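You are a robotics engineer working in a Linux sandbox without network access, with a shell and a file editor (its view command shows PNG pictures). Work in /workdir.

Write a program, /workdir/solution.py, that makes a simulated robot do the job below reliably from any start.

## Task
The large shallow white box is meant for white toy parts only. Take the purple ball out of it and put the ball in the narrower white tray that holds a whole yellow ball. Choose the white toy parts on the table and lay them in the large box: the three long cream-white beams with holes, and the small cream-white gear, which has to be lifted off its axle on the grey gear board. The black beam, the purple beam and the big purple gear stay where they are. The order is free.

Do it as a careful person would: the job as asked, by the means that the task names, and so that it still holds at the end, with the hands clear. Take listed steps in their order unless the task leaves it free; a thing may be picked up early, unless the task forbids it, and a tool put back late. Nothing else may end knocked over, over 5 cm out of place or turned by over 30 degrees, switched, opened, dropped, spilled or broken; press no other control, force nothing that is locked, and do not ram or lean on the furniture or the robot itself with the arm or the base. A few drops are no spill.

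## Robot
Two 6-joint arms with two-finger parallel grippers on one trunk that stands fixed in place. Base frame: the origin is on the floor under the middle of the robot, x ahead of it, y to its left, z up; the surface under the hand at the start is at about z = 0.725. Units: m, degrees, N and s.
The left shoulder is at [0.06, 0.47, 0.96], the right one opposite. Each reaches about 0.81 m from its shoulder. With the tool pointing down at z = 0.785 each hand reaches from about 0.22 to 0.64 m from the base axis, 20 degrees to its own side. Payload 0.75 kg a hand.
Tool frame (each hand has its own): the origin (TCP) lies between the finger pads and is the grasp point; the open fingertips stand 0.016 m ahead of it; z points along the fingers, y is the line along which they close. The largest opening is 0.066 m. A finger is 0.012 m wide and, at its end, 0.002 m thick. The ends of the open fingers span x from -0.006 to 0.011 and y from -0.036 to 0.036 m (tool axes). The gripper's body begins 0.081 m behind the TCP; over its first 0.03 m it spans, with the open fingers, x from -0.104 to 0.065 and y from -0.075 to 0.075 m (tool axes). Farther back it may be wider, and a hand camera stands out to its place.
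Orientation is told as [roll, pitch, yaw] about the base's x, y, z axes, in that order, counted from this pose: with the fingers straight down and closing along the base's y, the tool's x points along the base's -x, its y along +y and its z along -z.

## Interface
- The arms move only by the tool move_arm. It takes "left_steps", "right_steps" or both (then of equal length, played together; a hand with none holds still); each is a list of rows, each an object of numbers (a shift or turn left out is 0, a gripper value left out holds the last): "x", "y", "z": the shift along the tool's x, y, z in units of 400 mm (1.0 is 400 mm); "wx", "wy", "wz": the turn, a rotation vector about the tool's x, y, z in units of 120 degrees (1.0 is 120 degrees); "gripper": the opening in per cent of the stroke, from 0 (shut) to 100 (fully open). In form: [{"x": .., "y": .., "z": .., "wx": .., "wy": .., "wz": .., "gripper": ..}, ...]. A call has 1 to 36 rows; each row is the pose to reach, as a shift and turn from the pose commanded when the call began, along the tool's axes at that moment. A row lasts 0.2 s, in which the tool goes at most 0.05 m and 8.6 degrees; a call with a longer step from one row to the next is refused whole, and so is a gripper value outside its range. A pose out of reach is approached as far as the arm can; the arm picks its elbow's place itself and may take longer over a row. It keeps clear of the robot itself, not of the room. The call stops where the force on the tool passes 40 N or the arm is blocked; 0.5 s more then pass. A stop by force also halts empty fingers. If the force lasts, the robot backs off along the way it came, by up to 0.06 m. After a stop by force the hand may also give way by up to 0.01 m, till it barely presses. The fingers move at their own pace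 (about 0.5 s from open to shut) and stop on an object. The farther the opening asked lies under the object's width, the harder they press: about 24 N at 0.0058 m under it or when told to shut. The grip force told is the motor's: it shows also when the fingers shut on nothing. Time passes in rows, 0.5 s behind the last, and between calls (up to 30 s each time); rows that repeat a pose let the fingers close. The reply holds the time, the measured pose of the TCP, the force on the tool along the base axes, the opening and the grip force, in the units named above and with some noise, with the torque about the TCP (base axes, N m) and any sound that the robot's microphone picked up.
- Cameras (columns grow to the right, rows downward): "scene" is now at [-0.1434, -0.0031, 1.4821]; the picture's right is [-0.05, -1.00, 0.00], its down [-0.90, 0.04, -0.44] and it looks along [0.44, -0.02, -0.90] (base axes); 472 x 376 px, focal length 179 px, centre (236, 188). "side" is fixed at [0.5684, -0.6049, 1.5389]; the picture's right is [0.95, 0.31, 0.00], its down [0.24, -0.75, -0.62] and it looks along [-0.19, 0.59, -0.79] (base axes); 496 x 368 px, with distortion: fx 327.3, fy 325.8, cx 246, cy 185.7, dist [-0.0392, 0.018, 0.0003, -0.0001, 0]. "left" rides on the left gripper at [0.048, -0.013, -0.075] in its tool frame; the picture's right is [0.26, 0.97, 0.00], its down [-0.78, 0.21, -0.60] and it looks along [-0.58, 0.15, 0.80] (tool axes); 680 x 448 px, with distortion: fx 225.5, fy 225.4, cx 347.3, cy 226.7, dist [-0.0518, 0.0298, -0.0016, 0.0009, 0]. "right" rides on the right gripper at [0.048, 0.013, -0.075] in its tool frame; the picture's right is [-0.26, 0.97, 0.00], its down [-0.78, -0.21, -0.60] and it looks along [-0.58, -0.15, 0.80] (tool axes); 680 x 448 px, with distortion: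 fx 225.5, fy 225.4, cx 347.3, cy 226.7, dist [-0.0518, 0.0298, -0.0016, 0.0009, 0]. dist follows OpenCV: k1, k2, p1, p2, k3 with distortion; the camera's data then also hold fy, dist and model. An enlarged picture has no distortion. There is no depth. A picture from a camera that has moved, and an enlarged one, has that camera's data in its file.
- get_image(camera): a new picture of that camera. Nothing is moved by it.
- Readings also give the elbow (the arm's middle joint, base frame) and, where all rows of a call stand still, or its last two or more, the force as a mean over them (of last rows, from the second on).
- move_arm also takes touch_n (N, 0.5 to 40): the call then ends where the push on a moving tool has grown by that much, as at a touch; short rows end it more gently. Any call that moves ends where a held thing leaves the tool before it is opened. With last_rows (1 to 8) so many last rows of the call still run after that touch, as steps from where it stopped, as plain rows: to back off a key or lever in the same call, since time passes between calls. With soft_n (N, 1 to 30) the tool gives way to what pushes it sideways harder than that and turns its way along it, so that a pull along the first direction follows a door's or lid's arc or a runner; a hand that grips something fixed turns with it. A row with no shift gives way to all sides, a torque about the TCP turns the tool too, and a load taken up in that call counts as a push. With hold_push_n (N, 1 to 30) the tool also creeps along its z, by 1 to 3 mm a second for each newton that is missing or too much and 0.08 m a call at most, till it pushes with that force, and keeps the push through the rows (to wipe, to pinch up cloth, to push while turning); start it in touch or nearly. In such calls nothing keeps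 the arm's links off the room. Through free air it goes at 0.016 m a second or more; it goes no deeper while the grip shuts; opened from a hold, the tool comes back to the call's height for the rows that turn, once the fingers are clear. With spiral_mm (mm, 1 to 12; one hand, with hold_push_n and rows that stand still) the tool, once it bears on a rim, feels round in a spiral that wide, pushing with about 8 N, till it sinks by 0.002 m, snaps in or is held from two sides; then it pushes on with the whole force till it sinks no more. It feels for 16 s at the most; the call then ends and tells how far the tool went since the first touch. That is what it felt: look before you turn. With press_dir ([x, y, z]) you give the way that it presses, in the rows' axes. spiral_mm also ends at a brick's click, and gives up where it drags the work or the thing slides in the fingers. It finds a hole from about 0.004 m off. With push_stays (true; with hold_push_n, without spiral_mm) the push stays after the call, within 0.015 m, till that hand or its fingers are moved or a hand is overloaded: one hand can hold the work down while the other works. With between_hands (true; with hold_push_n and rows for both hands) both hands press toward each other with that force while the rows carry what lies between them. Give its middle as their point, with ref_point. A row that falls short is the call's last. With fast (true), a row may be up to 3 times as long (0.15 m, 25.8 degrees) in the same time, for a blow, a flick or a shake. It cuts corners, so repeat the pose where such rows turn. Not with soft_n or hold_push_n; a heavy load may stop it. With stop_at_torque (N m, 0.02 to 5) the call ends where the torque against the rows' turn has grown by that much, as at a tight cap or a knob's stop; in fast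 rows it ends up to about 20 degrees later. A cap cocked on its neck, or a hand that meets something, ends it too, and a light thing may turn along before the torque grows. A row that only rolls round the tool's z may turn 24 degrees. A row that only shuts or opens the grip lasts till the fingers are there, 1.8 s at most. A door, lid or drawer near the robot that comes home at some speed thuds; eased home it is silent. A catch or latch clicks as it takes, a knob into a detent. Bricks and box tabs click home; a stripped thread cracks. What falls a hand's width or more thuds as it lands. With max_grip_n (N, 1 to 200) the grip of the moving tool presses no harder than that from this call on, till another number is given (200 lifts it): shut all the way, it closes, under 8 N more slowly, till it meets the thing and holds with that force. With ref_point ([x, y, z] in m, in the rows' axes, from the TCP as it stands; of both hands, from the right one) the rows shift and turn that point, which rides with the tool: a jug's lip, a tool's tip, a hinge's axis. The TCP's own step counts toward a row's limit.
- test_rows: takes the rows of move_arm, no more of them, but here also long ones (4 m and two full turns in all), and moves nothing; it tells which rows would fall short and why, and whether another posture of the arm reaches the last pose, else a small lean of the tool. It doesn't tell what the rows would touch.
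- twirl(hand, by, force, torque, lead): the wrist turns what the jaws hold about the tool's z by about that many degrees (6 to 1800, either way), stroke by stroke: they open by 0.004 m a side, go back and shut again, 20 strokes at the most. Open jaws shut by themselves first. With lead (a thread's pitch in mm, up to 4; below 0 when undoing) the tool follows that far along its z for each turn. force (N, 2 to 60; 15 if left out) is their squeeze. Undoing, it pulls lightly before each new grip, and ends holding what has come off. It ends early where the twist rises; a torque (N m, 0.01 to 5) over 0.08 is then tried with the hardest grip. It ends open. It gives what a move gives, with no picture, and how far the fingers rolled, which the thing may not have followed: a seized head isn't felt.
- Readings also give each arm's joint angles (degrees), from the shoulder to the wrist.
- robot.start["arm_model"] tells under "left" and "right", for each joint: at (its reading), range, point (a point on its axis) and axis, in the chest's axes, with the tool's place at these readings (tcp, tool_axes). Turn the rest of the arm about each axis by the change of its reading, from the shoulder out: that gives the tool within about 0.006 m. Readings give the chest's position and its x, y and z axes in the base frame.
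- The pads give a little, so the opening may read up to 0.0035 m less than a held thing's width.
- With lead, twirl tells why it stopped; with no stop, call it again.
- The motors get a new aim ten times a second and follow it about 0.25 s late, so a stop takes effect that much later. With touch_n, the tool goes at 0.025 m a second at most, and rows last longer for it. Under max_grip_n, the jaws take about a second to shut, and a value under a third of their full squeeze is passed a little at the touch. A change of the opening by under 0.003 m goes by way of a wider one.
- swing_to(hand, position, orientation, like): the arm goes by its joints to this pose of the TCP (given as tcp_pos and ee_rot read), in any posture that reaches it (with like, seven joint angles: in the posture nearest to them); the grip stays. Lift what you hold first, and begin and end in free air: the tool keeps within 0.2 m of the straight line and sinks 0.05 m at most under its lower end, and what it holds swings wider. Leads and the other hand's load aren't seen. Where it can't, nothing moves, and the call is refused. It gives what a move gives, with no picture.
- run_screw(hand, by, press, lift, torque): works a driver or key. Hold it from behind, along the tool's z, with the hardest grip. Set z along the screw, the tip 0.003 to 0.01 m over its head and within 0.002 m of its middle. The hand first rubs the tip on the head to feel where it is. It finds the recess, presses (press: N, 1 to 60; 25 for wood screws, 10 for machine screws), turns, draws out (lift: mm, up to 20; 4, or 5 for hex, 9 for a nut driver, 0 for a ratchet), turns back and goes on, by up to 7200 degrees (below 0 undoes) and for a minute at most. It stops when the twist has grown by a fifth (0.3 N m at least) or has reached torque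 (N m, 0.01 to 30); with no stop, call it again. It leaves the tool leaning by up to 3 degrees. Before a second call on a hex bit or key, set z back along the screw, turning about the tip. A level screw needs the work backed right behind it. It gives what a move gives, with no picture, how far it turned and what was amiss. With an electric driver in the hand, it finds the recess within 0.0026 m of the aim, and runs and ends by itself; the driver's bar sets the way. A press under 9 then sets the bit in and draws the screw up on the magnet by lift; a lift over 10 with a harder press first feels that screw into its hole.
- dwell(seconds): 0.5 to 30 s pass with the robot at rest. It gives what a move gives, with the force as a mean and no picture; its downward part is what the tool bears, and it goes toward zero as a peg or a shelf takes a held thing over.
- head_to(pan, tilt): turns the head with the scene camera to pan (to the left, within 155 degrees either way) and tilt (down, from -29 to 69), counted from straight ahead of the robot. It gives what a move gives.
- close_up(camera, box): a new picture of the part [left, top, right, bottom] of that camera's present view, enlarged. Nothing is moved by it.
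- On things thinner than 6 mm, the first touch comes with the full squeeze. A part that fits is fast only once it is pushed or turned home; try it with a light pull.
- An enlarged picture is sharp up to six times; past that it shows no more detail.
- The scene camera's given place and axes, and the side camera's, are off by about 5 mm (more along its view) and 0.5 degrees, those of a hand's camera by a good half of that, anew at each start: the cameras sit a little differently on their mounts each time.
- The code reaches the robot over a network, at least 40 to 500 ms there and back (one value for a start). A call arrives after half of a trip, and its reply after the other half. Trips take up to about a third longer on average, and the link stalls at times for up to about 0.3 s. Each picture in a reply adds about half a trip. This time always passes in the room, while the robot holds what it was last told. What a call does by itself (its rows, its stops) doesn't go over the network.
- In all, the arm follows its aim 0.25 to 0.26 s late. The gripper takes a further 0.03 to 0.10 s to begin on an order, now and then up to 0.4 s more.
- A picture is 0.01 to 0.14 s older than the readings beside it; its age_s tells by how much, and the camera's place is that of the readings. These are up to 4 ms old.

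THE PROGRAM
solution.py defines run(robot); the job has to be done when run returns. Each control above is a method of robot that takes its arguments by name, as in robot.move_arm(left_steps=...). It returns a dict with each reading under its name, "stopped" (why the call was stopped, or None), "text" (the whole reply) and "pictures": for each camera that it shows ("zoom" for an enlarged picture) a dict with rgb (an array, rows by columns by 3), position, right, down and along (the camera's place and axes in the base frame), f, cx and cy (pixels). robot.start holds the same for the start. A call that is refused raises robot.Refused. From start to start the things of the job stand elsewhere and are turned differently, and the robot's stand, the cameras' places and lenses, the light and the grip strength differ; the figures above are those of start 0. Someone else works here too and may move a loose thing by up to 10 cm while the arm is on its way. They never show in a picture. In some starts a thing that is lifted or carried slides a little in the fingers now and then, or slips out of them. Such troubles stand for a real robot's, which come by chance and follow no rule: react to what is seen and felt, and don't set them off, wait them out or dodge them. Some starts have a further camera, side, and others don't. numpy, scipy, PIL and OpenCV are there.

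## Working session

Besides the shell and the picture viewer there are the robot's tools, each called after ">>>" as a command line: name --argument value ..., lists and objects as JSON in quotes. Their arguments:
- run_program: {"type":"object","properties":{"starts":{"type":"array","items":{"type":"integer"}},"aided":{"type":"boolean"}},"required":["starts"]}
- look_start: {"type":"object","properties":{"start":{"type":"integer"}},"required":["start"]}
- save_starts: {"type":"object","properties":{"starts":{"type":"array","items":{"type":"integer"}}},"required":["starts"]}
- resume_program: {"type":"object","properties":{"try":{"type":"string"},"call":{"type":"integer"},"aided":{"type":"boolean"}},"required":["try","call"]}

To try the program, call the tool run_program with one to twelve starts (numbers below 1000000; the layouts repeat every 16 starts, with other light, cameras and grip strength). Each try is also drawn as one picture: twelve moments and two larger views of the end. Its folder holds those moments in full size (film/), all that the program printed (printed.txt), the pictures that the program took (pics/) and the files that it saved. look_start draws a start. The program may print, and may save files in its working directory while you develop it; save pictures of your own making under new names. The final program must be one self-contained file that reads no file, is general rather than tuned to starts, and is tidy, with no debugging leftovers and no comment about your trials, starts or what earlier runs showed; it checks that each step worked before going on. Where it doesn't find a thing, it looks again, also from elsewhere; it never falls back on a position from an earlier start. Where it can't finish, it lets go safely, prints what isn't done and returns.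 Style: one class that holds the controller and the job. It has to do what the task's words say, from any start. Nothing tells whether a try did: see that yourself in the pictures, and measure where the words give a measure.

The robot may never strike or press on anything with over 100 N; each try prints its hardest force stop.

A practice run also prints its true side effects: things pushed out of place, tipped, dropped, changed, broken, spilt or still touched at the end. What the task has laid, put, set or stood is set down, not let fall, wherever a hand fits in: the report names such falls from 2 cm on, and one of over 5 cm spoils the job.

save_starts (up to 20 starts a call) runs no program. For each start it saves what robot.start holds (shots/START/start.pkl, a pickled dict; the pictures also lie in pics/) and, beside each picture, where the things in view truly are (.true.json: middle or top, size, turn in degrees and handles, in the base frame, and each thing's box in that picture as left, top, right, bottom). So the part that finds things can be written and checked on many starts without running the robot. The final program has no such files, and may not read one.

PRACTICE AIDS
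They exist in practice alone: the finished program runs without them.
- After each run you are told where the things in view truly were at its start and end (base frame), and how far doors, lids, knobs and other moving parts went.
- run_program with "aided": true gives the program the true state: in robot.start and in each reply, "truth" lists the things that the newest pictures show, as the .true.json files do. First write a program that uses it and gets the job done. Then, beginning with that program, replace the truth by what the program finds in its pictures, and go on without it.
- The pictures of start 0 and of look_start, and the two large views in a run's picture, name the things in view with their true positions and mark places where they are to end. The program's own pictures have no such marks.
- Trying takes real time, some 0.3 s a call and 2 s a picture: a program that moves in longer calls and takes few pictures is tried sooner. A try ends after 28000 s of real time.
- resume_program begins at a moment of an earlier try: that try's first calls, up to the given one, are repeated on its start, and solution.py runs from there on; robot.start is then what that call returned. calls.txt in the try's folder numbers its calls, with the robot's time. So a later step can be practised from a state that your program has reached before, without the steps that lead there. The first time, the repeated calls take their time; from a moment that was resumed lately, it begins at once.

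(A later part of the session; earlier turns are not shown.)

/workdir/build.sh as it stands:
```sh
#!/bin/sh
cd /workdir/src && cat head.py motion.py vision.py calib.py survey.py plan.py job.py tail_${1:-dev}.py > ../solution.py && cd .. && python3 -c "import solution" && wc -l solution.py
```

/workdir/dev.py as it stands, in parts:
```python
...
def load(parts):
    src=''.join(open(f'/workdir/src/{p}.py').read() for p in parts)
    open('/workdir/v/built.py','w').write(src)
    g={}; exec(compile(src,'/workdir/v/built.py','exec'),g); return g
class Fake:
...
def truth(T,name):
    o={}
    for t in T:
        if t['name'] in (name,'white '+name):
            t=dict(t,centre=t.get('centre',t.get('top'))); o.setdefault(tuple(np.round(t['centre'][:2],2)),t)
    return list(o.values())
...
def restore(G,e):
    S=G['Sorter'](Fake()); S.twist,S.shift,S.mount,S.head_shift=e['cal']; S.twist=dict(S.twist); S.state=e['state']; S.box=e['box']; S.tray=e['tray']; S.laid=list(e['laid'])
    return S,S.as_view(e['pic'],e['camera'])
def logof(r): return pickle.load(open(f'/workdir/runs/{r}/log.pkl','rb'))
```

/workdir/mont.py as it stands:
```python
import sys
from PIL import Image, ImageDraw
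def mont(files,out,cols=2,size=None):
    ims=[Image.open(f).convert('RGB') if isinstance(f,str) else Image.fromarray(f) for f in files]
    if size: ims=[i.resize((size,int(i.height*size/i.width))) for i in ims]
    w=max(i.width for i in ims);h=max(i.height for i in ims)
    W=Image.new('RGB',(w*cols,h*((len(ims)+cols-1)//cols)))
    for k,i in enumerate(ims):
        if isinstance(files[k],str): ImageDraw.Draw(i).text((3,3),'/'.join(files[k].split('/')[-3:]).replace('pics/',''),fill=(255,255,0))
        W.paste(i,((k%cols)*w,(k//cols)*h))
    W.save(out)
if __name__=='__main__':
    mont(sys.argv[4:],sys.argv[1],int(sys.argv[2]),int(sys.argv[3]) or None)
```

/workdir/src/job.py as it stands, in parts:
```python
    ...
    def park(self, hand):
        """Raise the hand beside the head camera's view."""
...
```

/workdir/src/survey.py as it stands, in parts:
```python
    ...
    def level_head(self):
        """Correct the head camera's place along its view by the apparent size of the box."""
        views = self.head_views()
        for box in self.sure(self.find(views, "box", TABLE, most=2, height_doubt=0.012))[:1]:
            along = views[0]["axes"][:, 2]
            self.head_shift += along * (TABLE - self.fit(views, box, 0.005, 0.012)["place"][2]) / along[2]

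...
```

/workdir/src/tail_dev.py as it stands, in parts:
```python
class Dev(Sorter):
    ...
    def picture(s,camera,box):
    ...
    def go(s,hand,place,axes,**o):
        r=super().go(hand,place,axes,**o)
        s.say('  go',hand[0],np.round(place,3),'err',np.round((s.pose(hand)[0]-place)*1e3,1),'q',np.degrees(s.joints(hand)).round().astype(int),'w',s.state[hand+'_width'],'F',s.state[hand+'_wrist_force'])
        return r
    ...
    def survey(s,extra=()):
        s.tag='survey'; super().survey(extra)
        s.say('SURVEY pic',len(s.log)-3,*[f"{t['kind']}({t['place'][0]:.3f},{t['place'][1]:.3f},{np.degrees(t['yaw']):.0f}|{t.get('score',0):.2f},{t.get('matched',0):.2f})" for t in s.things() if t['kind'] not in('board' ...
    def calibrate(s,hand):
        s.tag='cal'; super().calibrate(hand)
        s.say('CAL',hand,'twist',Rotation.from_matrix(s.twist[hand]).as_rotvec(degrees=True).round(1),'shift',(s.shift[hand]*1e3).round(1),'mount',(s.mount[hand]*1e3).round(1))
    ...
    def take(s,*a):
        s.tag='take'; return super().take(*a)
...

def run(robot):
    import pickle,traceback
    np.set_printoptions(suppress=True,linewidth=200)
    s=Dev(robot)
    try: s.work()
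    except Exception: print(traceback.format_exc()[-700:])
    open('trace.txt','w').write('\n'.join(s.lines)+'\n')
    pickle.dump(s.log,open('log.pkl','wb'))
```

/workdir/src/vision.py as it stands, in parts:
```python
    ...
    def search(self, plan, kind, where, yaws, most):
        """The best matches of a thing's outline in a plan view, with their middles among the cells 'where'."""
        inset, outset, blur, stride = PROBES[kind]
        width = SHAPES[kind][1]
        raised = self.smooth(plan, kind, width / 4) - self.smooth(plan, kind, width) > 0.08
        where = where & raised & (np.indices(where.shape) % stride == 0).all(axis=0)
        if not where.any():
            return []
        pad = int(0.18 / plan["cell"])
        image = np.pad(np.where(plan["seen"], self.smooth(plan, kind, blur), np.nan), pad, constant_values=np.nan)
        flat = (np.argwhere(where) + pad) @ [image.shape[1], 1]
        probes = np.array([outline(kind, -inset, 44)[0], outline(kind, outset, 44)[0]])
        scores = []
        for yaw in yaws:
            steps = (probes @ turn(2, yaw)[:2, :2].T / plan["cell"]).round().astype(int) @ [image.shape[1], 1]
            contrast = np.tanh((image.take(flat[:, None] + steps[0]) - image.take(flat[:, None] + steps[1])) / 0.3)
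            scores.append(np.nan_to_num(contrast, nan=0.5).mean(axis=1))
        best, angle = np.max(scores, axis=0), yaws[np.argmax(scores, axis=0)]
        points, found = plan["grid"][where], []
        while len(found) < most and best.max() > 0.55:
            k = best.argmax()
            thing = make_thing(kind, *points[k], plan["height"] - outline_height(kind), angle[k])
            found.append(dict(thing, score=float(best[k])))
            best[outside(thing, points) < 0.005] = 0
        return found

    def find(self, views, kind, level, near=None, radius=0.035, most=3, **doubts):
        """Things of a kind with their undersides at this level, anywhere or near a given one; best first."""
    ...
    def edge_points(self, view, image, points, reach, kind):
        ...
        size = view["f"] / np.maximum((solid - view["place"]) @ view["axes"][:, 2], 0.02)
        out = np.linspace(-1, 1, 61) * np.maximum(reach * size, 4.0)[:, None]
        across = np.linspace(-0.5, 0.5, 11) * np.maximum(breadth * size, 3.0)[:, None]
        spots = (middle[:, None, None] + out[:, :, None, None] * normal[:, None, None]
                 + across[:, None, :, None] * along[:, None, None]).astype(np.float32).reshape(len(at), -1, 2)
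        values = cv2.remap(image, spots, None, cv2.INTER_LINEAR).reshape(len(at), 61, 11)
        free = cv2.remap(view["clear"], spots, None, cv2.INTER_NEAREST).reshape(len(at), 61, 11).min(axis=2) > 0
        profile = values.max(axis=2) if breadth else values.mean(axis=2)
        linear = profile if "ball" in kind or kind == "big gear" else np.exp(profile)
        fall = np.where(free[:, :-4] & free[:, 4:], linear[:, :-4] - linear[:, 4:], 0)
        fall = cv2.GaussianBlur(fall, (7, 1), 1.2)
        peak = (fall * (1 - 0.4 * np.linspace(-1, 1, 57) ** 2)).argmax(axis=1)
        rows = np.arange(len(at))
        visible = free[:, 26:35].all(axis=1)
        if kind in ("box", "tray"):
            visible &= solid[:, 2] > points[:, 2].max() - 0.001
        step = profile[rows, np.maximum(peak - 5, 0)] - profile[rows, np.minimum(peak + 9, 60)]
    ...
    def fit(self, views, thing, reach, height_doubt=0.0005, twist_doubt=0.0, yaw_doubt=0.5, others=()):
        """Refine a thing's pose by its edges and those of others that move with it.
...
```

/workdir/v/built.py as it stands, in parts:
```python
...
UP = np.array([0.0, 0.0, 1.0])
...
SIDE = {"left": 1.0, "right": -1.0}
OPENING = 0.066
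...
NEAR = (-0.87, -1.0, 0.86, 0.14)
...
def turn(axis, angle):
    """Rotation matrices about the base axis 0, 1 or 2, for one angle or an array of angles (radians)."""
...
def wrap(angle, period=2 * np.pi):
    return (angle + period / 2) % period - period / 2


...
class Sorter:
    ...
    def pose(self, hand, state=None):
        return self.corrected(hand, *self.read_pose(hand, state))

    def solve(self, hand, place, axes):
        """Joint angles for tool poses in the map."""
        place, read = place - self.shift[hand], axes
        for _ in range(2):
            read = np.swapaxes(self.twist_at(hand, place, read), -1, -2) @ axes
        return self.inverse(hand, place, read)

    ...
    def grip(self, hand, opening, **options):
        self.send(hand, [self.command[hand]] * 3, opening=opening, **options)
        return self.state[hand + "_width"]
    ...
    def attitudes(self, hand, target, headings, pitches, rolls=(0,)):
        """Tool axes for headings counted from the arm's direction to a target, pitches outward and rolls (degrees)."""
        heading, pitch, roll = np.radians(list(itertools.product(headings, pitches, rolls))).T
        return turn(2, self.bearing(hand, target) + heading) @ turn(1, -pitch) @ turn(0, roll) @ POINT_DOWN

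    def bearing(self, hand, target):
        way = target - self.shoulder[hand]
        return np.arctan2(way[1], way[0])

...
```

View /workdir/v/a.png

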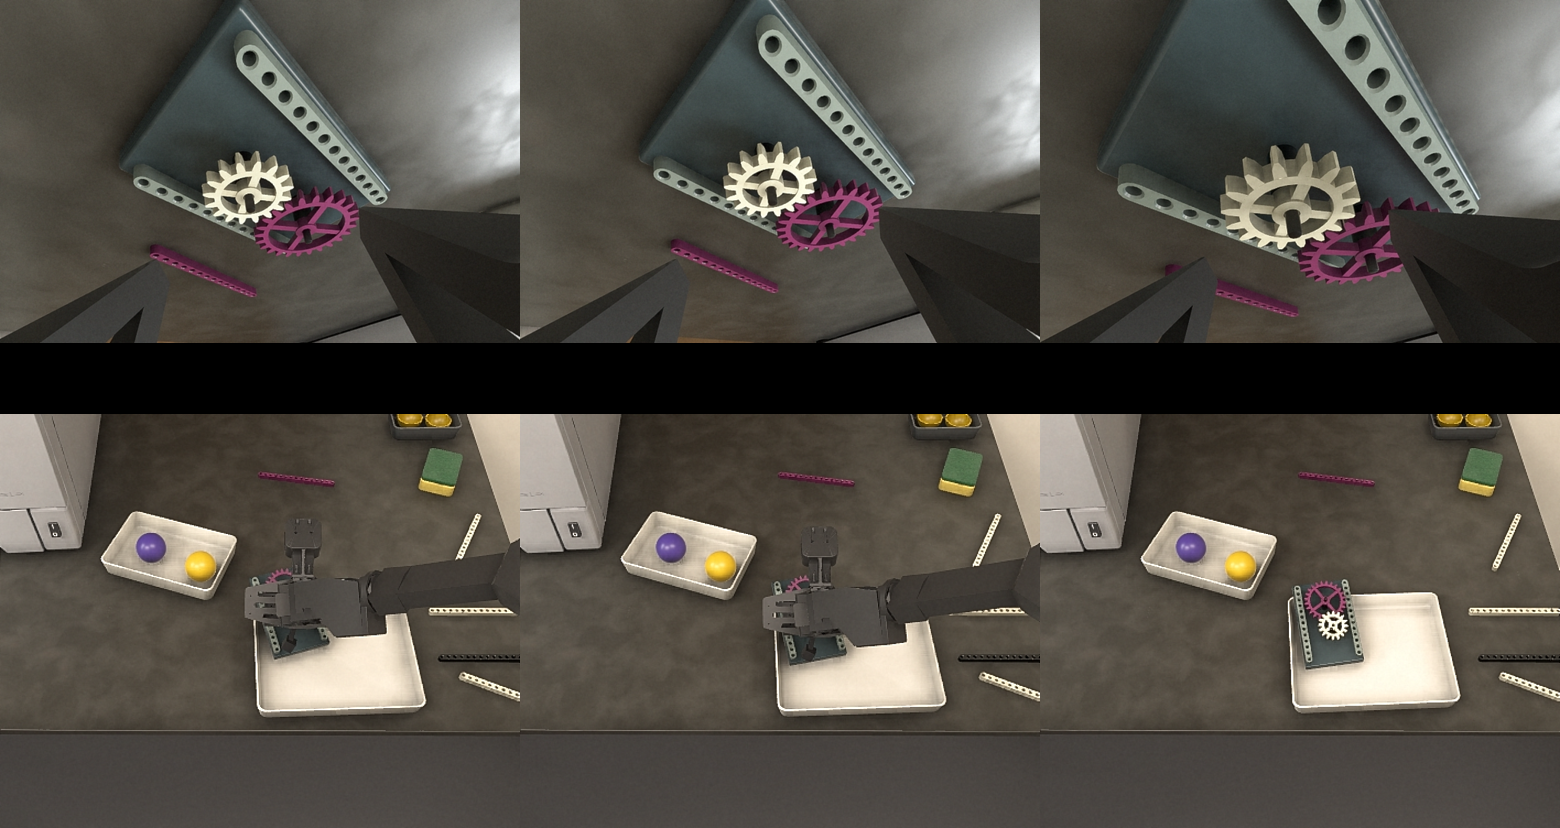

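```bash
cd /workdir && awk '$1>131 && $1<158' runs/009_start2/trace.txt | cut -c1-200 | sed 's/  */ /g'; for s in 0 1 3 5 6; do echo == $s; grep -A400 "PLAN gear" runs/009_start$s/trace.txt | awk '/PLAN gear|fit gear|CAL|TROUBLE/{print} /PUT/{print prev2; print prev; getline; print; exit} {prev2=prev; prev=$0}' | cut -c1-170 | sed 's/  */ /g'; done
```

```text
 131.5 go r [ 0.614 -0.197 0.831] err [ 2. -0. -0.7] q [ 20 57 59 36 38 -60] w 0.0659 F [-20.4, -7.1, 4.6]
 131.5 fit gear [ 0.6405 -0.1641 0.7597] d [-5.7 -6.1 4.7] 0.0 s 0.97 m 0.95 v 1.0 pic 37
 133.0 send r open 0.06 w 0.0601 p [ 0.6164 -0.1971 0.8302] F [-19.9, -6.4, 4.5] 
 134.6 go r [ 0.638 -0.168 0.791] err [-0.8 -0.3 0.3] q [ 22 68 46 34 39 -56] w 0.0601 F [-25.9, -10.6, 3.8]
 134.6 fit gear [ 0.6402 -0.1624 0.7614] d [-0.3 1.7 1.7] 0.0 s 0.97 m 0.94 v 1.0 pic 38
 135.9 go r [ 0.638 -0.166 0.789] err [0.3 0.2 1.3] q [ 22 68 46 33 39 -55] w 0.0601 F [-24.3, -9.4, 5.6]
 137.5 go r [ 0.638 -0.166 0.771] err [ 1.7 0.9 -0.7] q [ 22 71 45 35 38 -57] w 0.0601 F [-21.8, -7.8, 6.0]
 138.9 send r open 0.0 w 0.0423 p [ 0.6411 -0.1654 0.7707] F [-24.7, -8.9, 5.1] 
 138.9 PUT
 140.8 go r [ 0.641 -0.165 0.796] err [-0.1 -0.4 -3.8] q [ 22 69 45 33 39 -55] w 0.0423 F [16.9, 6.7, -11.8]
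 142.2 go r [ 0.641 -0.166 0.8 ] err [-2.2 -1.8 -2.1] q [ 22 68 45 32 41 -54] w 0.0423 F [28.8, 11.8, -10.7]
 149.1 go r [ 0.397 -0.063 0.8 ] err [2. 2.2 7.4] q [ 60 50 77 -44 43 95] w 0.0421 F [10.1, 17.6, -6.9]
 151.6 go r [ 0.397 -0.063 0.78 ] err [0.2 5.5 5. ] q [ 61 53 77 -46 41 98] w 0.0423 F [-8.5, -0.2, 19.8]
 151.6 MOVED box [-14. 8. 0.] 2.5
 154.3 go r [ 0.381 -0.054 0.78 ] err [ 6. -1.3 2.9] q [ 62 53 78 -47 41 98] w 0.0423 F [5.7, 3.2, 19.9]
 155.5 go r [ 0.381 -0.054 0.78 ] err [ 3.7 -0.6 2.2] q [ 62 53 78 -47 41 98] w 0.0423 F [8.2, 1.9, 20.3]
 157.4 send r None w 0.0365 p [ 0.38 -0.0505 0.7719] F [1.6, 6.6, -5.1] stopped in row 5 (right hand): the force on the tool passed its limit at 40 N (the readings are from after the stop); the 
 157.4 go r [ 0.381 -0.054 0.753] err [-1.1 3.3 19.2] q [ 63 54 78 -48 40 100] w 0.0365 F [1.6, 6.6, -5.1]
== 0
 71.7 PLAN gear box 4.67 right [-0.002 -0.004 0.01 ] pitch 31 roll 0 head 65
 85.7 CAL right twist [ 1.4 -0.7 -1.5] shift [-11. 5.4 3.5] mount [-1.9 2.5 -1.8]
 85.7 PLAN gear box 4.98 right [-0.002 -0.004 0.01 ] pitch 34 roll 0 head 65
 95.4 fit gear [ 0.5867 -0.0829 0.7494] d [ 2.7 7. -5.5] -0.0 s 0.98 m 0.71 v 1.0 pic 25
 99.4 fit gear [ 0.5805 -0.0966 0.7577] d [ -6.2 -13.7 8.3] -0.0 s 0.97 m 0.92 v 1.0 pic 26
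 103.1 go r [ 0.579 -0.101 0.767] err [0.4 0. 1.2] q [ 29 69 48 30 40 -58] w 0.06 F [6.0, 3.1, 5.5]
 104.6 send r open 0.0 w 0.0428 p [ 0.5792 -0.101 0.7671] F [-1.4, -0.6, 5.6] 
 106.9 go r [ 0.579 -0.101 0.792] err [-0.5 -0.9 -2. ] q [ 29 67 48 29 42 -56] w 0.0428 F [-4.5, -2.5, -8.7]
== 1
 111.3 PLAN gear box 6.01 right [-0.002 -0.005 0.009] pitch 40 roll 0 head 62
 120.6 fit gear [ 0.669 -0.1393 0.7478] d [ 5. 8.4 -7.2] -0.0 s 0.97 m 0.68 v 1.0 pic 34
 124.1 fit gear [ 0.6575 -0.157 0.7581] d [-11.5 -17.7 10.3] -0.0 s 0.98 m 0.92 v 1.0 pic 35
 132.3 go r [ 0.655 -0.162 0.767] err [ 1.6 -0.9 1.9] q [ 21 71 46 43 38 -68] w 0.0605 F [-4.9, -1.6, -8.3]
 133.7 send r open 0.0 w 0.043 p [ 0.6576 -0.1623 0.7717] F [-7.6, -1.0, -7.6] 
 135.7 go r [ 0.658 -0.162 0.797] err [-1.9 0.4 -1.3] q [ 21 68 46 41 41 -66] w 0.043 F [6.1, 2.5, -8.7]
== 3
 112.6 PLAN gear box 4.1 right [-0.001 -0.003 0.01 ] pitch 22 roll 0 head 61
 123.4 fit gear [ 0.5758 -0.1465 0.7506] d [ 1.2 3.5 -4.3] 0.0 s 0.99 m 0.75 v 1.0 pic 34
 126.6 fit gear [ 0.5733 -0.1526 0.7556] d [-2.5 -6.1 5. ] -0.0 s 0.97 m 0.94 v 1.0 pic 35
 130.9 go r [ 0.572 -0.155 0.766] err [-1. -0.5 -1.5] q [ 27 68 47 14 49 -41] w 0.0601 F [-18.5, -9.2, 3.8]
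 132.3 send r open 0.0 w 0.0432 p [ 0.5714 -0.1556 0.7641] F [-9.4, -4.2, 5.0] 
 134.3 go r [ 0.571 -0.156 0.789] err [-0.6 -0.3 -0. ] q [ 27 65 47 13 52 -40] w 0.0432 F [18.8, 9.7, -8.2]
== 5
 64.4 PLAN gear box 4.46 right [-0.002 -0.004 0.01 ] pitch 31 roll 0 head 65
 76.2 CAL right twist [-5.2 0.6 1.4] shift [-9.3 -0.8 -5.5] mount [-0.3 1.9 1.7]
 76.2 PLAN gear box 4.66 right [-0.002 -0.004 0.01 ] pitch 34 roll 0 head 65
 83.4 fit gear [ 0.5995 -0.0977 0.7476] d [ 6. 7.6 -7.4] -0.0 s 0.99 m 0.58 v 1.0 pic 25
 83.4 TROUBLE the gear is not where the map has it pic 25
 88.9 PLAN gear box 4.66 right [-0.002 -0.004 0.01 ] pitch 34 roll 0 head 65
 99.6 fit gear [ 0.5986 -0.0982 0.7482] d [ 4.7 7.2 -6.8] 0.0 s 0.99 m 0.61 v 1.0 pic 29
 102.9 fit gear [ 0.5874 -0.1075 0.759 ] d [-11.2 -9.4 10.9] 0.0 s 0.97 m 0.89 v 0.92 pic 30
 106.1 go r [ 0.585 -0.112 0.769] err [-1.4 1.1 -0.3] q [ 27 68 51 40 39 -62] w 0.0601 F [0.8, -0.6, 5.1]
 107.5 send r open 0.0 w 0.0426 p [ 0.5838 -0.1102 0.7678] F [-3.9, -2.6, 5.4] 
 109.4 go r [ 0.584 -0.11 0.793] err [ 0.8 -0.8 -1. ] q [ 27 65 52 39 40 -61] w 0.0426 F [21.6, 10.1, -10.1]
== 6
 66.8 PLAN gear box 7.57 right [-0.003 -0.004 0.009] pitch 37 roll 0 head 58
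 79.2 CAL right twist [-4.1 -0.7 2.4] shift [ 3.9 0.9 -2.3] mount [-1.9 -1.7 4.8]
 79.2 PLAN gear box 6.69 right [-0.002 -0.005 0.009] pitch 40 roll 0 head 63
 88.0 fit gear [ 0.6633 -0.1397 0.7474] d [ 4.4 11.3 -7.5] -0.0 s 0.96 m 0.61 v 1.0 pic 25
 92.7 fit gear [ 0.6558 -0.1545 0.7599] d [ -7.5 -14.8 12.5] 0.0 s 0.96 m 0.88 v 0.92 pic 26
 97.0 go r [ 0.653 -0.159 0.769] err [0.2 1.8 0.6] q [ 20 73 42 46 42 -68] w 0.0598 F [-25.0, -7.5, 6.3]
 98.3 send r open 0.0 w 0.0428 p [ 0.6539 -0.1574 0.7695] F [-22.2, -6.1, 5.2] 
 100.3 go r [ 0.654 -0.157 0.794] err [-1.4 -1.1 -0.6] q [ 20 70 43 44 43 -66] w 0.0428 F [25.1, 8.8, -10.6]
```

```bash
cd /workdir && python3 - <<'EOF'
from dev import *
import json
t=json.load(open(glob.glob('shots/2/pics/*scene*.true.json')[0]))
for x in (t if isinstance(t,list) else t.get('things',t)):
    if 'gear' in str(x): print(x)
L=logof('009_start0')
i=[k for k,e in enumerate(L) if e['tag']=='take' and e['camera']=='right']
L2=logof('009_start2')
cv2.imwrite('v/a.png',np.hstack([cv2.resize(L[i[1]]['pic']['rgb'],(780,514)),cv2.resize(L2[38]['pic']['rgb'],(780,514))])[...,::-1])
EOF
```

```text
{'name': 'small gear', 'centre': [0.64, -0.155, 0.758], 'size': [0.044, 0.044, 0.006], 'yaw': -90.0, 'tilt': 0, 'foot_top_z': [0.755, 0.761], 'box': [215, 127, 224, 134]}
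{'name': 'big gear', 'centre': [0.64, -0.105, 0.758], 'size': [0.064, 0.064, 0.006], 'yaw': -90.0, 'tilt': 0, 'foot_top_z': [0.755, 0.761], 'box': [202, 128, 216, 138]}
{'name': 'gear board', 'centre': [0.64, -0.13, 0.747], 'size': [0.14, 0.09, 0.044], 'yaw': -90.0, 'tilt': 0, 'foot_top_z': [0.725, 0.769], 'box': [199, 126, 230, 145]}
```

View /workdir/v/a.png

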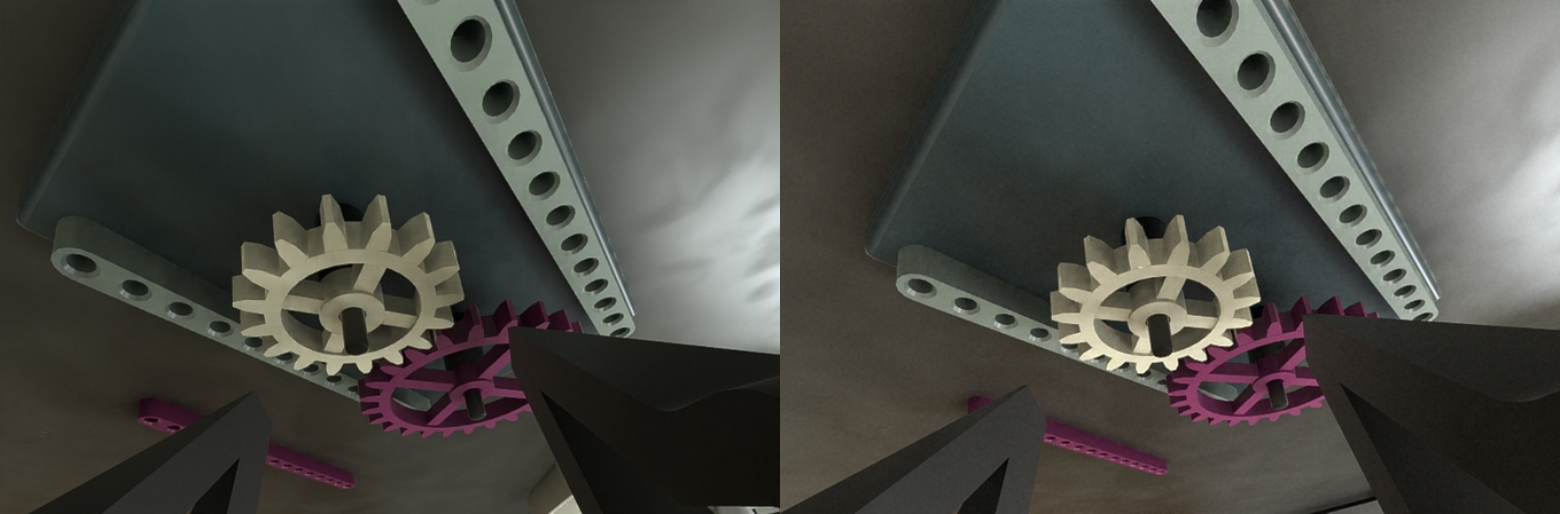

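```bash
cd /workdir && cat > t11.py <<'EOF'
from dev import *
src=open('src/vision.py').read()
for name,rep in (('lin','"ball" in kind or kind == "big gear"'),('log','"ball" in kind or "gear" in kind')):
    open('src/_v.py','w').write(src.replace('"ball" in kind or kind == "big gear"',rep))
    G=load(['head','motion','_v','calib','survey','plan','job']); mk=G['make_thing']
    print(name)
    for r,ii in (('009_start0',(25,26)),('009_start1',(34,35)),('009_start2',(25,29,37,38)),('009_start3',(34,35)),('009_start5',(25,29,30)),('009_start6',(25,26))):
        L=logof(r); g=truth(L[3]['truth'],'small gear')[0]['centre']; o=[]
        for i in ii:
            S,v=restore(G,L[i]); f=S.find([v],'gear',.755,mk('gear',g[0],g[1],.755),height_doubt=.006)
            f=f[0]; f2=S.fit([v],f,.007,.006)
            o.append(f"{np.round((f['place']-g+[0,0,.003])*1e3).astype(int)} {f['matched']:.2f} > {np.round((f2['place']-g+[0,0,.003])*1e3).astype(int)} {f2['matched']:.2f}")
        S,_=restore(G,L[3]); f=S.find([restore(G,e)[1] for e in L[3:6]],'gear',.755,most=1)[0]
        print(r[-6:],' | '.join(o),'|| head',np.round((f['place']-g+[0,0,.003])*1e3).astype(int),round(f['matched'],2))
S=G['Sorter'](Fake()); print(S.links['right']*1e3)
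EOF
python3 t11.py; rm src/_v.py
```

```text
lin
start0 [-3 22 -6] 0.70 > [-3 23 -6] 0.69 | [-10   8   3] 0.92 > [-10   8   3] 0.92 || head [-3  4  0] 1.0
start1 [29 16 -7] 0.67 > [29 16 -8] 0.65 | [17 -2  3] 0.93 > [17 -2  3] 0.93 || head [19 -4  0] 0.99
start2 [ 1 -9  5] 0.94 > [ 1 -9  5] 0.95 | [ 9  1 -4] 0.61 > [ 9  1 -4] 0.62 | [ 0 -9  5] 0.97 > [ 1 -9  5] 0.95 | [ 0 -7  6] 0.95 > [ 0 -7  6] 0.94 || head [-1  0  0] 0.98
start3 [-14   8  -4] 0.75 > [-14   9  -4] 0.75 | [-17   2   1] 0.94 > [-17   2   1] 0.94 || head [-13   0   0] 1.0
start5 [10  7 -7] 0.60 > [10  8 -8] 0.62 | [ 9  7 -7] 0.62 > [ 9  7 -7] 0.64 | [-3 -3  4] 0.91 > [-3 -3  4] 0.89 || head [1 1 0] 0.97
start6 [23 15 -7] 0.64 > [24 16 -8] 0.62 | [16  1  5] 0.89 > [16  1  5] 0.88 || head [14 -1  0] 0.97
log
start0 [-11   8   4] 0.99 > [-11   8   4] 0.99 | [-10   8   3] 0.91 > [-10   8   3] 0.90 || head [-5  4  0] 0.92
start1 [16 -3  4] 0.94 > [16 -3  4] 0.94 | [17 -2  3] 0.95 > [17 -2  3] 0.95 || head [19 -4  0] 0.91
start2 [ 0 -9  6] 1.00 > [ 0 -9  6] 1.00 | [  0 -10   6] 1.00 > [  0 -10   6] 1.00 | [  0 -10   5] 1.00 > [  0 -10   5] 1.00 | [ 0 -8  7] 0.89 > [ 0 -8  7] 0.90 || head [-1  0  0] 0.93
start3 [-18   2   3] 1.00 > [-18   2   3] 1.00 | [-17   2   1] 1.00 > [-17   2   1] 1.00 || head [-14   0   0] 0.95
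start5 [ 1 -6  3] 0.98 > [ 1 -6  3] 0.98 | [ 0 -6  3] 1.00 > [ 0 -6  3] 0.99 | [-3 -3  4] 0.86 > [-3 -3  4] 0.84 || head [-1  1  0] 0.9
start6 [12 -5  4] 0.98 > [12 -5  4] 0.98 | [16  0  5] 0.89 > [16  0  5] 0.89 || head [14 -1  0] 0.91
[305.8 300.  199.7]
```

```bash
cd /workdir && sed -i 's/linear = profile if "ball" in kind or kind == "big gear" else np.exp(profile)/linear = profile if "ball" in kind or "gear" in kind else np.exp(profile)/' src/vision.py && python3 - <<'EOF'
d=open('/workdir/src/tail_dev.py').read()
cls=d[:d.index("def run(robot):")]
exp='''
def tr(s,name):
    for t in s.T:
        if t['name']==name: return np.array(t['centre']),t.get('tilt')
    return np.full(3,np.nan),None

def run(robot):
    import pickle,traceback
    np.set_printoptions(suppress=True,linewidth=200)
    s=Dev(robot); out=[]
    try:
        for h in SIDE: s.park(h)
        s.state=robot.head_to(pan=0,tilt=55); s.level_head(); s.survey(); h='right'; s.calibrate(h)
        gear=s.gear; line=s.board[0]['yaw']+np.pi
        for off,roll,fwd,force in ((31,0,0,200),(31,0,3,200),(31,0,-3,200),(31,0,3,8),(20,0,0,200),(15,8,0,200),(15,-8,0,200),(5,14,0,200),(5,-14,0,200),(15,8,0,8),(15,-8,0,8),(31,0,0,200)):
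            mid=gear['place']+.003*UP
            axes=s.attitudes(h,mid,[np.degrees(wrap(line-s.bearing(h,mid)))-off],np.arange(10,52,2),[roll])
            place=mid-.008*axes[...,2]; el=np.degrees(s.solve(h,place,axes)[:,2])
            if el.max()<43: out.append(f'{off} {roll} {fwd} {force}: out of reach {el.max():.0f}'); continue
            k=np.argmax(el>=43); place,axes=place[k],axes[k]
            place=place+fwd*.001*turn(2,line-np.radians(off))[:,0]
            s.grip(h,OPENING,max_grip_n=force)
            try: place,axes=s.take(h,gear,place,axes)
            except RuntimeError as e: out.append(f'{off} {roll} {fwd}: {e}'); s.grip(h,OPENING); continue
            b0=tr(s,'gear board'); s.picture(h,NEAR); g1=tr(s,'small gear'); b1=tr(s,'gear board')
            p0=s.pose(h)[0]; s.go(h,p0+.007*UP,axes,speed=.03,within=.002); s.picture(h,NEAR)
            g2=tr(s,'small gear'); b2=tr(s,'gear board'); B=tr(s,'big gear')
            out.append(f"off {off} roll {roll} fwd {fwd} F {force} pitch {10+2*k} w {s.state['right_width']} grip: gear z {g1[0][2]} tilt {g1[1]} board moved {np.round((b1[0]-b0[0])*1e3)} | lift {1e3*(s.pose(h)[0][2]-p0[2]):.1f}: gear z {g2[0][2]} tilt {g2[1]} board z {b2[0][2]} tilt {b2[1]} big z {B[0][2]} tilt {B[1]} pic {len(s.log)-1}")
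            s.go(h,p0+.001*UP,axes,speed=.03,within=.002); s.grip(h,.060); s.go(h,p0+.03*UP,axes,speed=.06,within=.01)
    except Exception: print(traceback.format_exc()[-700:])
    open('trace.txt','w').write('\\n'.join(s.lines)+'\\n'); open('out.txt','w').write('\\n'.join(out)+'\\n')
    pickle.dump(s.log,open('log.pkl','wb'))
'''
open('/workdir/src/tail_exp.py','w').write(cls+exp)
EOF
./build.sh exp
```

```text
1163 solution.py
```

>>> run_program --starts '[2,6,0]' --aided true

```text
start 2: the program ran to its end; ended at 214 s after 190 calls; force stops 0; side effects: none; picture: runs/010_start2/film.png
truly, at the start (base frame, m): plastic ball middle [0.368, -0.12, 0.755], turned -90.0 degrees; white ball tray top [0.556, 0.153, 0.728], turned 71.0 degrees; long kit beam middle [0.296, -0.37, 0.729], turned -115.0 degrees; white empty parts tray top [0.368, -0.12, 0.728], turned -90.0 degrees; long kit beam middle [0.606, -0.369, 0.729], turned 152.0 degrees; long kit beam middle [0.448, -0.35, 0.729], turned -90.0 degrees; small gear middle [0.64, -0.155, 0.758], turned -90.0 degrees; long kit beam middle [0.358, -0.35, 0.729], turned -90.0 degrees; plastic ball middle [0.521, 0.099, 0.755], turned 73.0 degrees; empty parts tray middle [0.368, -0.12, 0.74], turned -90.0 degrees; ball tray middle [0.556, 0.153, 0.742], turned 71.0 degrees; big gear middle [0.64, -0.105, 0.758], turned -90.0 degrees; gear board middle [0.64, -0.13, 0.747], turned -90.0 degrees; printer power switch middle [0.57, 0.341, 0.791], turned to 24.0 degrees (shut 0.0, open 24.0)
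truly, at the end (base frame, m): plastic ball middle [0.368, -0.12, 0.755], turned -90.0 degrees; white ball tray top [0.556, 0.153, 0.728], turned 71.0 degrees; long kit beam middle [0.296, -0.37, 0.729], turned -115.0 degrees; white empty parts tray top [0.368, -0.12, 0.728], turned -90.0 degrees; long kit beam middle [0.606, -0.369, 0.729], turned 152.0 degrees; long kit beam middle [0.448, -0.35, 0.729], turned -90.0 degrees; small gear middle [0.633, -0.153, 0.758], turned -108.0 degrees; big gear middle [0.636, -0.102, 0.758], turned -82.0 degrees; gear board middle [0.634, -0.127, 0.747], turned -93.0 degrees; long kit beam middle [0.77, -0.07, 0.729], turned -100.0 degrees; sponge middle [0.78, -0.35, 0.741]; empty parts tray middle [0.368, -0.12, 0.74], turned -90.0 degrees; plastic ball middle [0.521, 0.099, 0.755], turned 73.0 degrees; ball tray middle [0.556, 0.153, 0.742], turned 71.0 degrees; long kit beam middle [0.358, -0.35, 0.729], turned -90.0 degrees; half of a split ball middle [0.939, -0.311, 0.742], turned -90.0 degrees
truly, parts that move: printer power switch turns from 0 (shut) to 24 (open) degrees: 24 at the start, 24 to 24 on the way, 24 at the end; printer front flap turns from 0 (shut) to 88 (open) degrees: -0 at the start, -0 to -0 on the way, -0 at the end

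start 6: the program ran to its end; ended at 201 s after 177 calls; force stops 0; side effects: none; picture: runs/010_start6/film.png
truly, at the start (base frame, m): plastic ball middle [0.378, -0.12, 0.755], turned -90.0 degrees; white ball tray top [0.628, 0.153, 0.728], turned -125.0 degrees; long kit beam middle [0.3, -0.358, 0.729], turned 120.0 degrees; white empty parts tray top [0.378, -0.12, 0.728], turned -90.0 degrees; long kit beam middle [0.65, -0.311, 0.729], turned 63.0 degrees; long kit beam middle [0.51, -0.295, 0.729], turned 92.0 degrees; small gear middle [0.64, -0.155, 0.758], turned -90.0 degrees; long kit beam middle [0.368, -0.35, 0.729], turned -90.0 degrees; empty parts tray middle [0.378, -0.12, 0.74], turned -90.0 degrees
truly, at the end (base frame, m): plastic ball middle [0.378, -0.12, 0.755], turned -90.0 degrees; white ball tray top [0.628, 0.153, 0.728], turned -125.0 degrees; long kit beam middle [0.3, -0.358, 0.729], turned 120.0 degrees; white empty parts tray top [0.378, -0.12, 0.728], turned -90.0 degrees; long kit beam middle [0.65, -0.311, 0.729], turned 63.0 degrees; long kit beam middle [0.51, -0.295, 0.729], turned 92.0 degrees; small gear middle [0.65, -0.16, 0.758], turned -95.0 degrees; big gear middle [0.646, -0.109, 0.758], turned -82.0 degrees; gear board middle [0.648, -0.135, 0.747], turned -87.0 degrees; long kit beam middle [0.77, -0.07, 0.729], turned -100.0 degrees; sponge middle [0.78, -0.35, 0.741]; empty parts tray middle [0.378, -0.12, 0.74], turned -90.0 degrees; ball tray middle [0.628, 0.153, 0.742], turned -125.0 degrees; half of a split ball middle [0.939, -0.311, 0.742], turned -90.0 degrees; long kit beam middle [0.368, -0.35, 0.729], turned -90.0 degrees; scrap tray middle [0.935, -0.34, 0.742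], turned -88.0 degrees
truly, parts that move: printer front flap turns from 0 (shut) to 88 (open) degrees: -0 at the start, -0 to -0 on the way, -0 at the end; print key slides from 0 (shut) to 2 (open) mm: -0 at the start, -0 to -0 on the way, -0 at the end; stop key slides from 0 (shut) to 2 (open) mm: -0 at the start, -0 to -0 on the way, -0 at the end; printer power switch turns from 0 (shut) to 24 (open) degrees: 24 at the start, 24 to 24 on the way, 24 at the end

start 0: the program ran to its end; ended at 243 s after 176 calls; force stops 0; side effects: none; picture: runs/010_start0/film.png
truly, at the start (base frame, m): plastic ball middle [0.3, -0.07, 0.755], turned -90.0 degrees; white ball tray top [0.582, 0.204, 0.728], turned 57.0 degrees; long kit beam middle [0.261, -0.289, 0.729], turned -85.0 degrees; white empty parts tray top [0.3, -0.07, 0.728], turned -90.0 degrees; long kit beam middle [0.461, -0.331, 0.729], turned -105.0 degrees; long kit beam middle [0.38, -0.3, 0.729], turned -90.0 degrees; small gear middle [0.59, -0.105, 0.758], turned -90.0 degrees; empty parts tray middle [0.3, -0.07, 0.74], turned -90.0 degrees; long kit beam middle [0.29, -0.3, 0.729], turned -90.0 degrees; plastic ball middle [0.534, 0.16, 0.755], turned 59.0 degrees; big gear middle [0.59, -0.055, 0.758], turned -90.0 degrees; gear board middle [0.59, -0.08, 0.747], turned -90.0 degrees; ball tray middle [0.582, 0.204, 0.742], turned 57.0 degrees
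truly, at the end (base frame, m): plastic ball middle [0.3, -0.07, 0.755], turned -90.0 degrees; white ball tray top [0.582, 0.204, 0.728], turned 57.0 degrees; long kit beam middle [0.261, -0.289, 0.729], turned -85.0 degrees; white empty parts tray top [0.3, -0.07, 0.728], turned -90.0 degrees; long kit beam middle [0.461, -0.331, 0.729], turned -105.0 degrees; long kit beam middle [0.38, -0.3, 0.729], turned -90.0 degrees; small gear middle [0.598, -0.109, 0.758], turned -92.0 degrees; big gear middle [0.596, -0.059, 0.758], turned -84.0 degrees; gear board middle [0.597, -0.084, 0.747], turned -88.0 degrees; long kit beam middle [0.72, -0.02, 0.729], turned -100.0 degrees; sponge middle [0.73, -0.3, 0.741]; plastic ball middle [0.534, 0.16, 0.755], turned 59.0 degrees; empty parts tray middle [0.3, -0.07, 0.74], turned -90.0 degrees; ball tray middle [0.582, 0.204, 0.742], turned 57.0 degrees; half of a split ball middle [0.889, -0.261, 0.742], turned -90.0 degrees; scrap tray middle [0.885, -0.29, 0.742], turned -88.0 degrees
truly, parts that move: printer front flap turns from 0 (shut) to 88 (open) degrees: -0 at the start, -0 to -0 on the way, -0 at the end; print key slides from 0 (shut) to 2 (open) mm: -0 at the start, -0 to -0 on the way, -0 at the end; stop key slides from 0 (shut) to 2 (open) mm: -0 at the start, -0 to -0 on the way, -0 at the end; printer power switch turns from 0 (shut) to 24 (open) degrees: 24 at the start, 24 to 24 on the way, 24 at the end
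```

```bash
cd /workdir && for s in 2 6 0; do echo == $s; cat runs/010_start$s/out.txt; done
```

```text
== 2
off 31 roll 0 fwd 0 F 200 pitch 34 w 0.0433 grip: gear z 0.758 tilt 0 board moved [0. 0. 0.] | lift 7.7: gear z 0.765 tilt 0 board z 0.747 tilt 0 big z 0.758 tilt 0 pic 14
off 31 roll 0 fwd 3 F 200 pitch 32 w 0.043 grip: gear z 0.758 tilt 0 board moved [2. 2. 0.] | lift 7.4: gear z 0.765 tilt 0 board z 0.747 tilt 0 big z 0.758 tilt 0 pic 18
off 31 roll 0 fwd -3 F 200 pitch 32 w 0.0428 grip: gear z 0.758 tilt 0 board moved [-1.  0.  0.] | lift 5.2: gear z 0.763 tilt 1 board z 0.747 tilt 0 big z 0.758 tilt 0 pic 22
off 31 roll 0 fwd 3 F 8 pitch 34 w 0.0428 grip: gear z 0.758 tilt 0 board moved [0. 0. 0.] | lift 5.6: gear z 0.763 tilt 0 board z 0.747 tilt 0 big z 0.759 tilt 8 pic 26
off 20 roll 0 fwd 0 F 200 pitch 40 w 0.0426 grip: gear z 0.758 tilt 1 board moved [-2.  0.  0.] | lift 5.1: gear z 0.763 tilt 1 board z 0.747 tilt 0 big z 0.758 tilt 0 pic 30
15 8 0 200: out of reach 29
off 15 roll -8 fwd 0 F 200 pitch 32 w 0.0426 grip: gear z 0.758 tilt 1 board moved [-1.  0.  0.] | lift 6.1: gear z 0.764 tilt 1 board z 0.747 tilt 0 big z 0.758 tilt 0 pic 34
5 14 0 200: out of reach 0
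off 5 roll -14 fwd 0 F 200 pitch 28 w 0.0421 grip: gear z 0.758 tilt 1 board moved [-1.  0.  0.] | lift 7.8: gear z 0.766 tilt 1 board z 0.747 tilt 0 big z 0.758 tilt 0 pic 38
15 8 0 8: out of reach 30
off 15 roll -8 fwd 0 F 8 pitch 32 w 0.0431 grip: gear z 0.758 tilt 1 board moved [-2.  1.  0.] | lift 8.8: gear z 0.767 tilt 1 board z 0.747 tilt 0 big z 0.758 tilt 0 pic 42
off 31 roll 0 fwd 0 F 200 pitch 32 w 0.0433 grip: gear z 0.758 tilt 0 board moved [-1.  0.  0.] | lift 7.5: gear z 0.766 tilt 0 board z 0.747 tilt 0 big z 0.758 tilt 0 pic 46
== 6
off 31 roll 0 fwd 0 F 200 pitch 38 w 0.0432 grip: gear z 0.758 tilt 0 board moved [ 1. -1.  0.] | lift 7.4: gear z 0.765 tilt 1 board z 0.747 tilt 0 big z 0.758 tilt 0 pic 14
off 31 roll 0 fwd 3 F 200 pitch 36 w 0.0432 grip: gear z 0.759 tilt 1 board moved [-1.  1.  0.] | lift 6.5: gear z 0.765 tilt 1 board z 0.747 tilt 0 big z 0.758 tilt 0 pic 18
off 31 roll 0 fwd -3 F 200 pitch 36 w 0.0432 grip: gear z 0.758 tilt 1 board moved [0. 0. 0.] | lift 8.1: gear z 0.766 tilt 1 board z 0.747 tilt 0 big z 0.758 tilt 0 pic 22
off 31 roll 0 fwd 3 F 8 pitch 36 w 0.0428 grip: gear z 0.758 tilt 0 board moved [ 2. -1.  0.] | lift 8.0: gear z 0.766 tilt 1 board z 0.747 tilt 1 big z 0.76 tilt 11 pic 26
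off 20 roll 0 fwd 0 F 200 pitch 44 w 0.0432 grip: gear z 0.758 tilt 1 board moved [0. 0. 0.] | lift 6.6: gear z 0.763 tilt 1 board z 0.747 tilt 0 big z 0.758 tilt 0 pic 30
15 8 0 200: out of reach 21
off 15 roll -8 fwd 0 F 200 pitch 38 w 0.0435 grip: gear z 0.758 tilt 1 board moved [ 1. -1.  0.] | lift 7.4: gear z 0.766 tilt 0 board z 0.747 tilt 0 big z 0.758 tilt 0 pic 34
5 14 0 200: out of reach 0
off 5 roll -14 fwd 0 F 200 pitch 34 w 0.0422 grip: gear z 0.758 tilt 1 board moved [ 2. -1.  0.] | lift 5.9: gear z 0.764 tilt 1 board z 0.747 tilt 0 big z 0.758 tilt 0 pic 38
15 8 0 8: out of reach 21
off 15 roll -8 fwd 0 F 8 pitch 38 w 0.0439 grip: gear z 0.758 tilt 0 board moved [ 1. -1.  0.] | lift 6.6: gear z 0.764 tilt 0 board z 0.747 tilt 0 big z 0.758 tilt 0 pic 42
off 31 roll 0 fwd 0 F 200 pitch 38 w 0.0425 grip: gear z 0.758 tilt 1 board moved [-1.  0.  0.] | lift 8.7: gear z 0.767 tilt 0 board z 0.747 tilt 0 big z 0.758 tilt 0 pic 46
== 0
off 31 roll 0 fwd 0 F 200 pitch 30 w 0.0433 grip: gear z 0.758 tilt 1 board moved [ 1. -1.  0.] | lift 7.8: gear z 0.766 tilt 1 board z 0.747 tilt 0 big z 0.758 tilt 0 pic 14
off 31 roll 0 fwd 3 F 200 pitch 28 w 0.0435 grip: gear z 0.758 tilt 0 board moved [0. 1. 0.] | lift 5.7: gear z 0.764 tilt 1 board z 0.747 tilt 0 big z 0.758 tilt 0 pic 18
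off 31 roll 0 fwd -3 F 200 pitch 28 w 0.0435 grip: gear z 0.758 tilt 0 board moved [1. 1. 0.] | lift 5.4: gear z 0.763 tilt 0 board z 0.747 tilt 0 big z 0.758 tilt 0 pic 22
off 31 roll 0 fwd 3 F 8 pitch 30 w 0.0428 grip: gear z 0.758 tilt 0 board moved [ 1. -1.  0.] | lift 6.2: gear z 0.765 tilt 0 board z 0.747 tilt 0 big z 0.759 tilt 9 pic 26
off 20 roll 0 fwd 0 F 200 pitch 36 w 0.043 grip: gear z 0.758 tilt 0 board moved [1. 0. 0.] | lift 5.4: gear z 0.764 tilt 1 board z 0.747 tilt 0 big z 0.758 tilt 0 pic 30
15 8 0 200: out of reach 40
off 15 roll -8 fwd 0 F 200 pitch 28 w 0.043 grip: gear z 0.76 tilt 0 board moved [1. 0. 0.] | lift 8.2: gear z 0.768 tilt 1 board z 0.747 tilt 0 big z 0.758 tilt 0 pic 34
5 14 0 200: out of reach 0
off 5 roll -14 fwd 0 F 200 pitch 24 w 0.0427 grip: gear z 0.758 tilt 0 board moved [1. 0. 0.] | lift 7.1: gear z 0.763 tilt 1 board z 0.747 tilt 0 big z 0.758 tilt 0 pic 38
15 8 0 8: out of reach 38
off 15 roll -8 fwd 0 F 8 pitch 28 w 0.044 grip: gear z 0.758 tilt 0 board moved [0. 0. 0.] | lift 7.8: gear z 0.765 tilt 4 board z 0.747 tilt 0 big z 0.758 tilt 0 pic 42
off 31 roll 0 fwd 0 F 200 pitch 30 w 0.0433 grip: gear z 0.758 tilt 0 board moved [2. 1. 0.] | lift 6.5: gear z 0.765 tilt 0 board z 0.747 tilt 0 big z 0.758 tilt 0 pic 46
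```

```bash
cd /workdir && awk '/SCOUT/{f=1} f' runs/009_start5/trace.txt | cut -c1-260 | sed 's/  */ /g' | head -50; python3 - <<'EOF'
from dev import *
L=logof('009_start5')
ii=[i for i,e in enumerate(L) if e['tag']=='scout']; print(ii)
mont([L[i]['pic']['rgb'] for i in ii[:6]],'v/a.png',3,520)
EOF
```

```text
 244.3 SCOUT
 249.1 send r open 0.066 w 0.0655 p [ 0.242 -0.4014 1.0772] F [3.4, 1.8, -5.0] 
 251.9 go r [ 0.319 -0.297 0.958] err [-0.8 0.1 -0.6] q [28 23 87 8 95 5] w 0.0655 F [-11.6, -7.1, -3.5]
 257.0 go r [ 0.278 -0.101 0.965] err [-1.3 -1.6 0.6] q [ 52 25 80 16 73 -78] w 0.0655 F [-8.4, -11.1, -0.9]
 262.3 go r [ 0.508 -0.257 0.97 ] err [ 1.7 0.6 -1.1] q [23 38 57 4 79 15] w 0.0655 F [-18.6, -7.1, -5.0]
 265.9 go r [ 0.241 -0.401 1.075] err [0.7 1.9 1.7] q [ 15 -19 103 5 95 -2] w 0.0655 F [9.7, 4.0, 4.3]
 267.1 send l open 0.066 w 0.0637 p [0.2419 0.407 1.0741] F [0.4, -0.1, -0.1] 
 269.5 go l [0.326 0.485 0.958] err [-0.3 0.2 1. ] q [ 3 13 98 -1 92 1] w 0.0637 F [-12.4, -1.0, -4.3]
 276.0 go l [0.268 0.232 0.97 ] err [0.7 1. 0.7] q [-44 6 101 -7 72 90] w 0.0637 F [-7.7, 9.5, -1.7]
 280.8 go l [0.466 0.175 0.97 ] err [-0.9 -1.6 -0. ] q [-36 38 57 -2 79 2] w 0.0637 F [-16.7, 11.1, -5.6]
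 284.3 go l [0.246 0.406 1.073] err [ 0.4 -2.7 -0.4] q [-19 -19 103 -2 94 2] w 0.0637 F [10.1, -5.3, 4.3]
 284.3 SURVEY pic 62 tray(0.608,0.189,13|0.98,0.94) ball(0.645,0.194,0|0.95,1.00) beam(0.229,-0.270,52|0.87,0.97) big gear(0.586,-0.054,0|0.96,0.61) gear(0.372,-0.010,0|0.00,0.00) beam(0.428,-0.147,1|0.00,0.00) beam(0.415,-0.115,0|0.00,0.00)
[56, 57, 58, 59, 60, 61]
```

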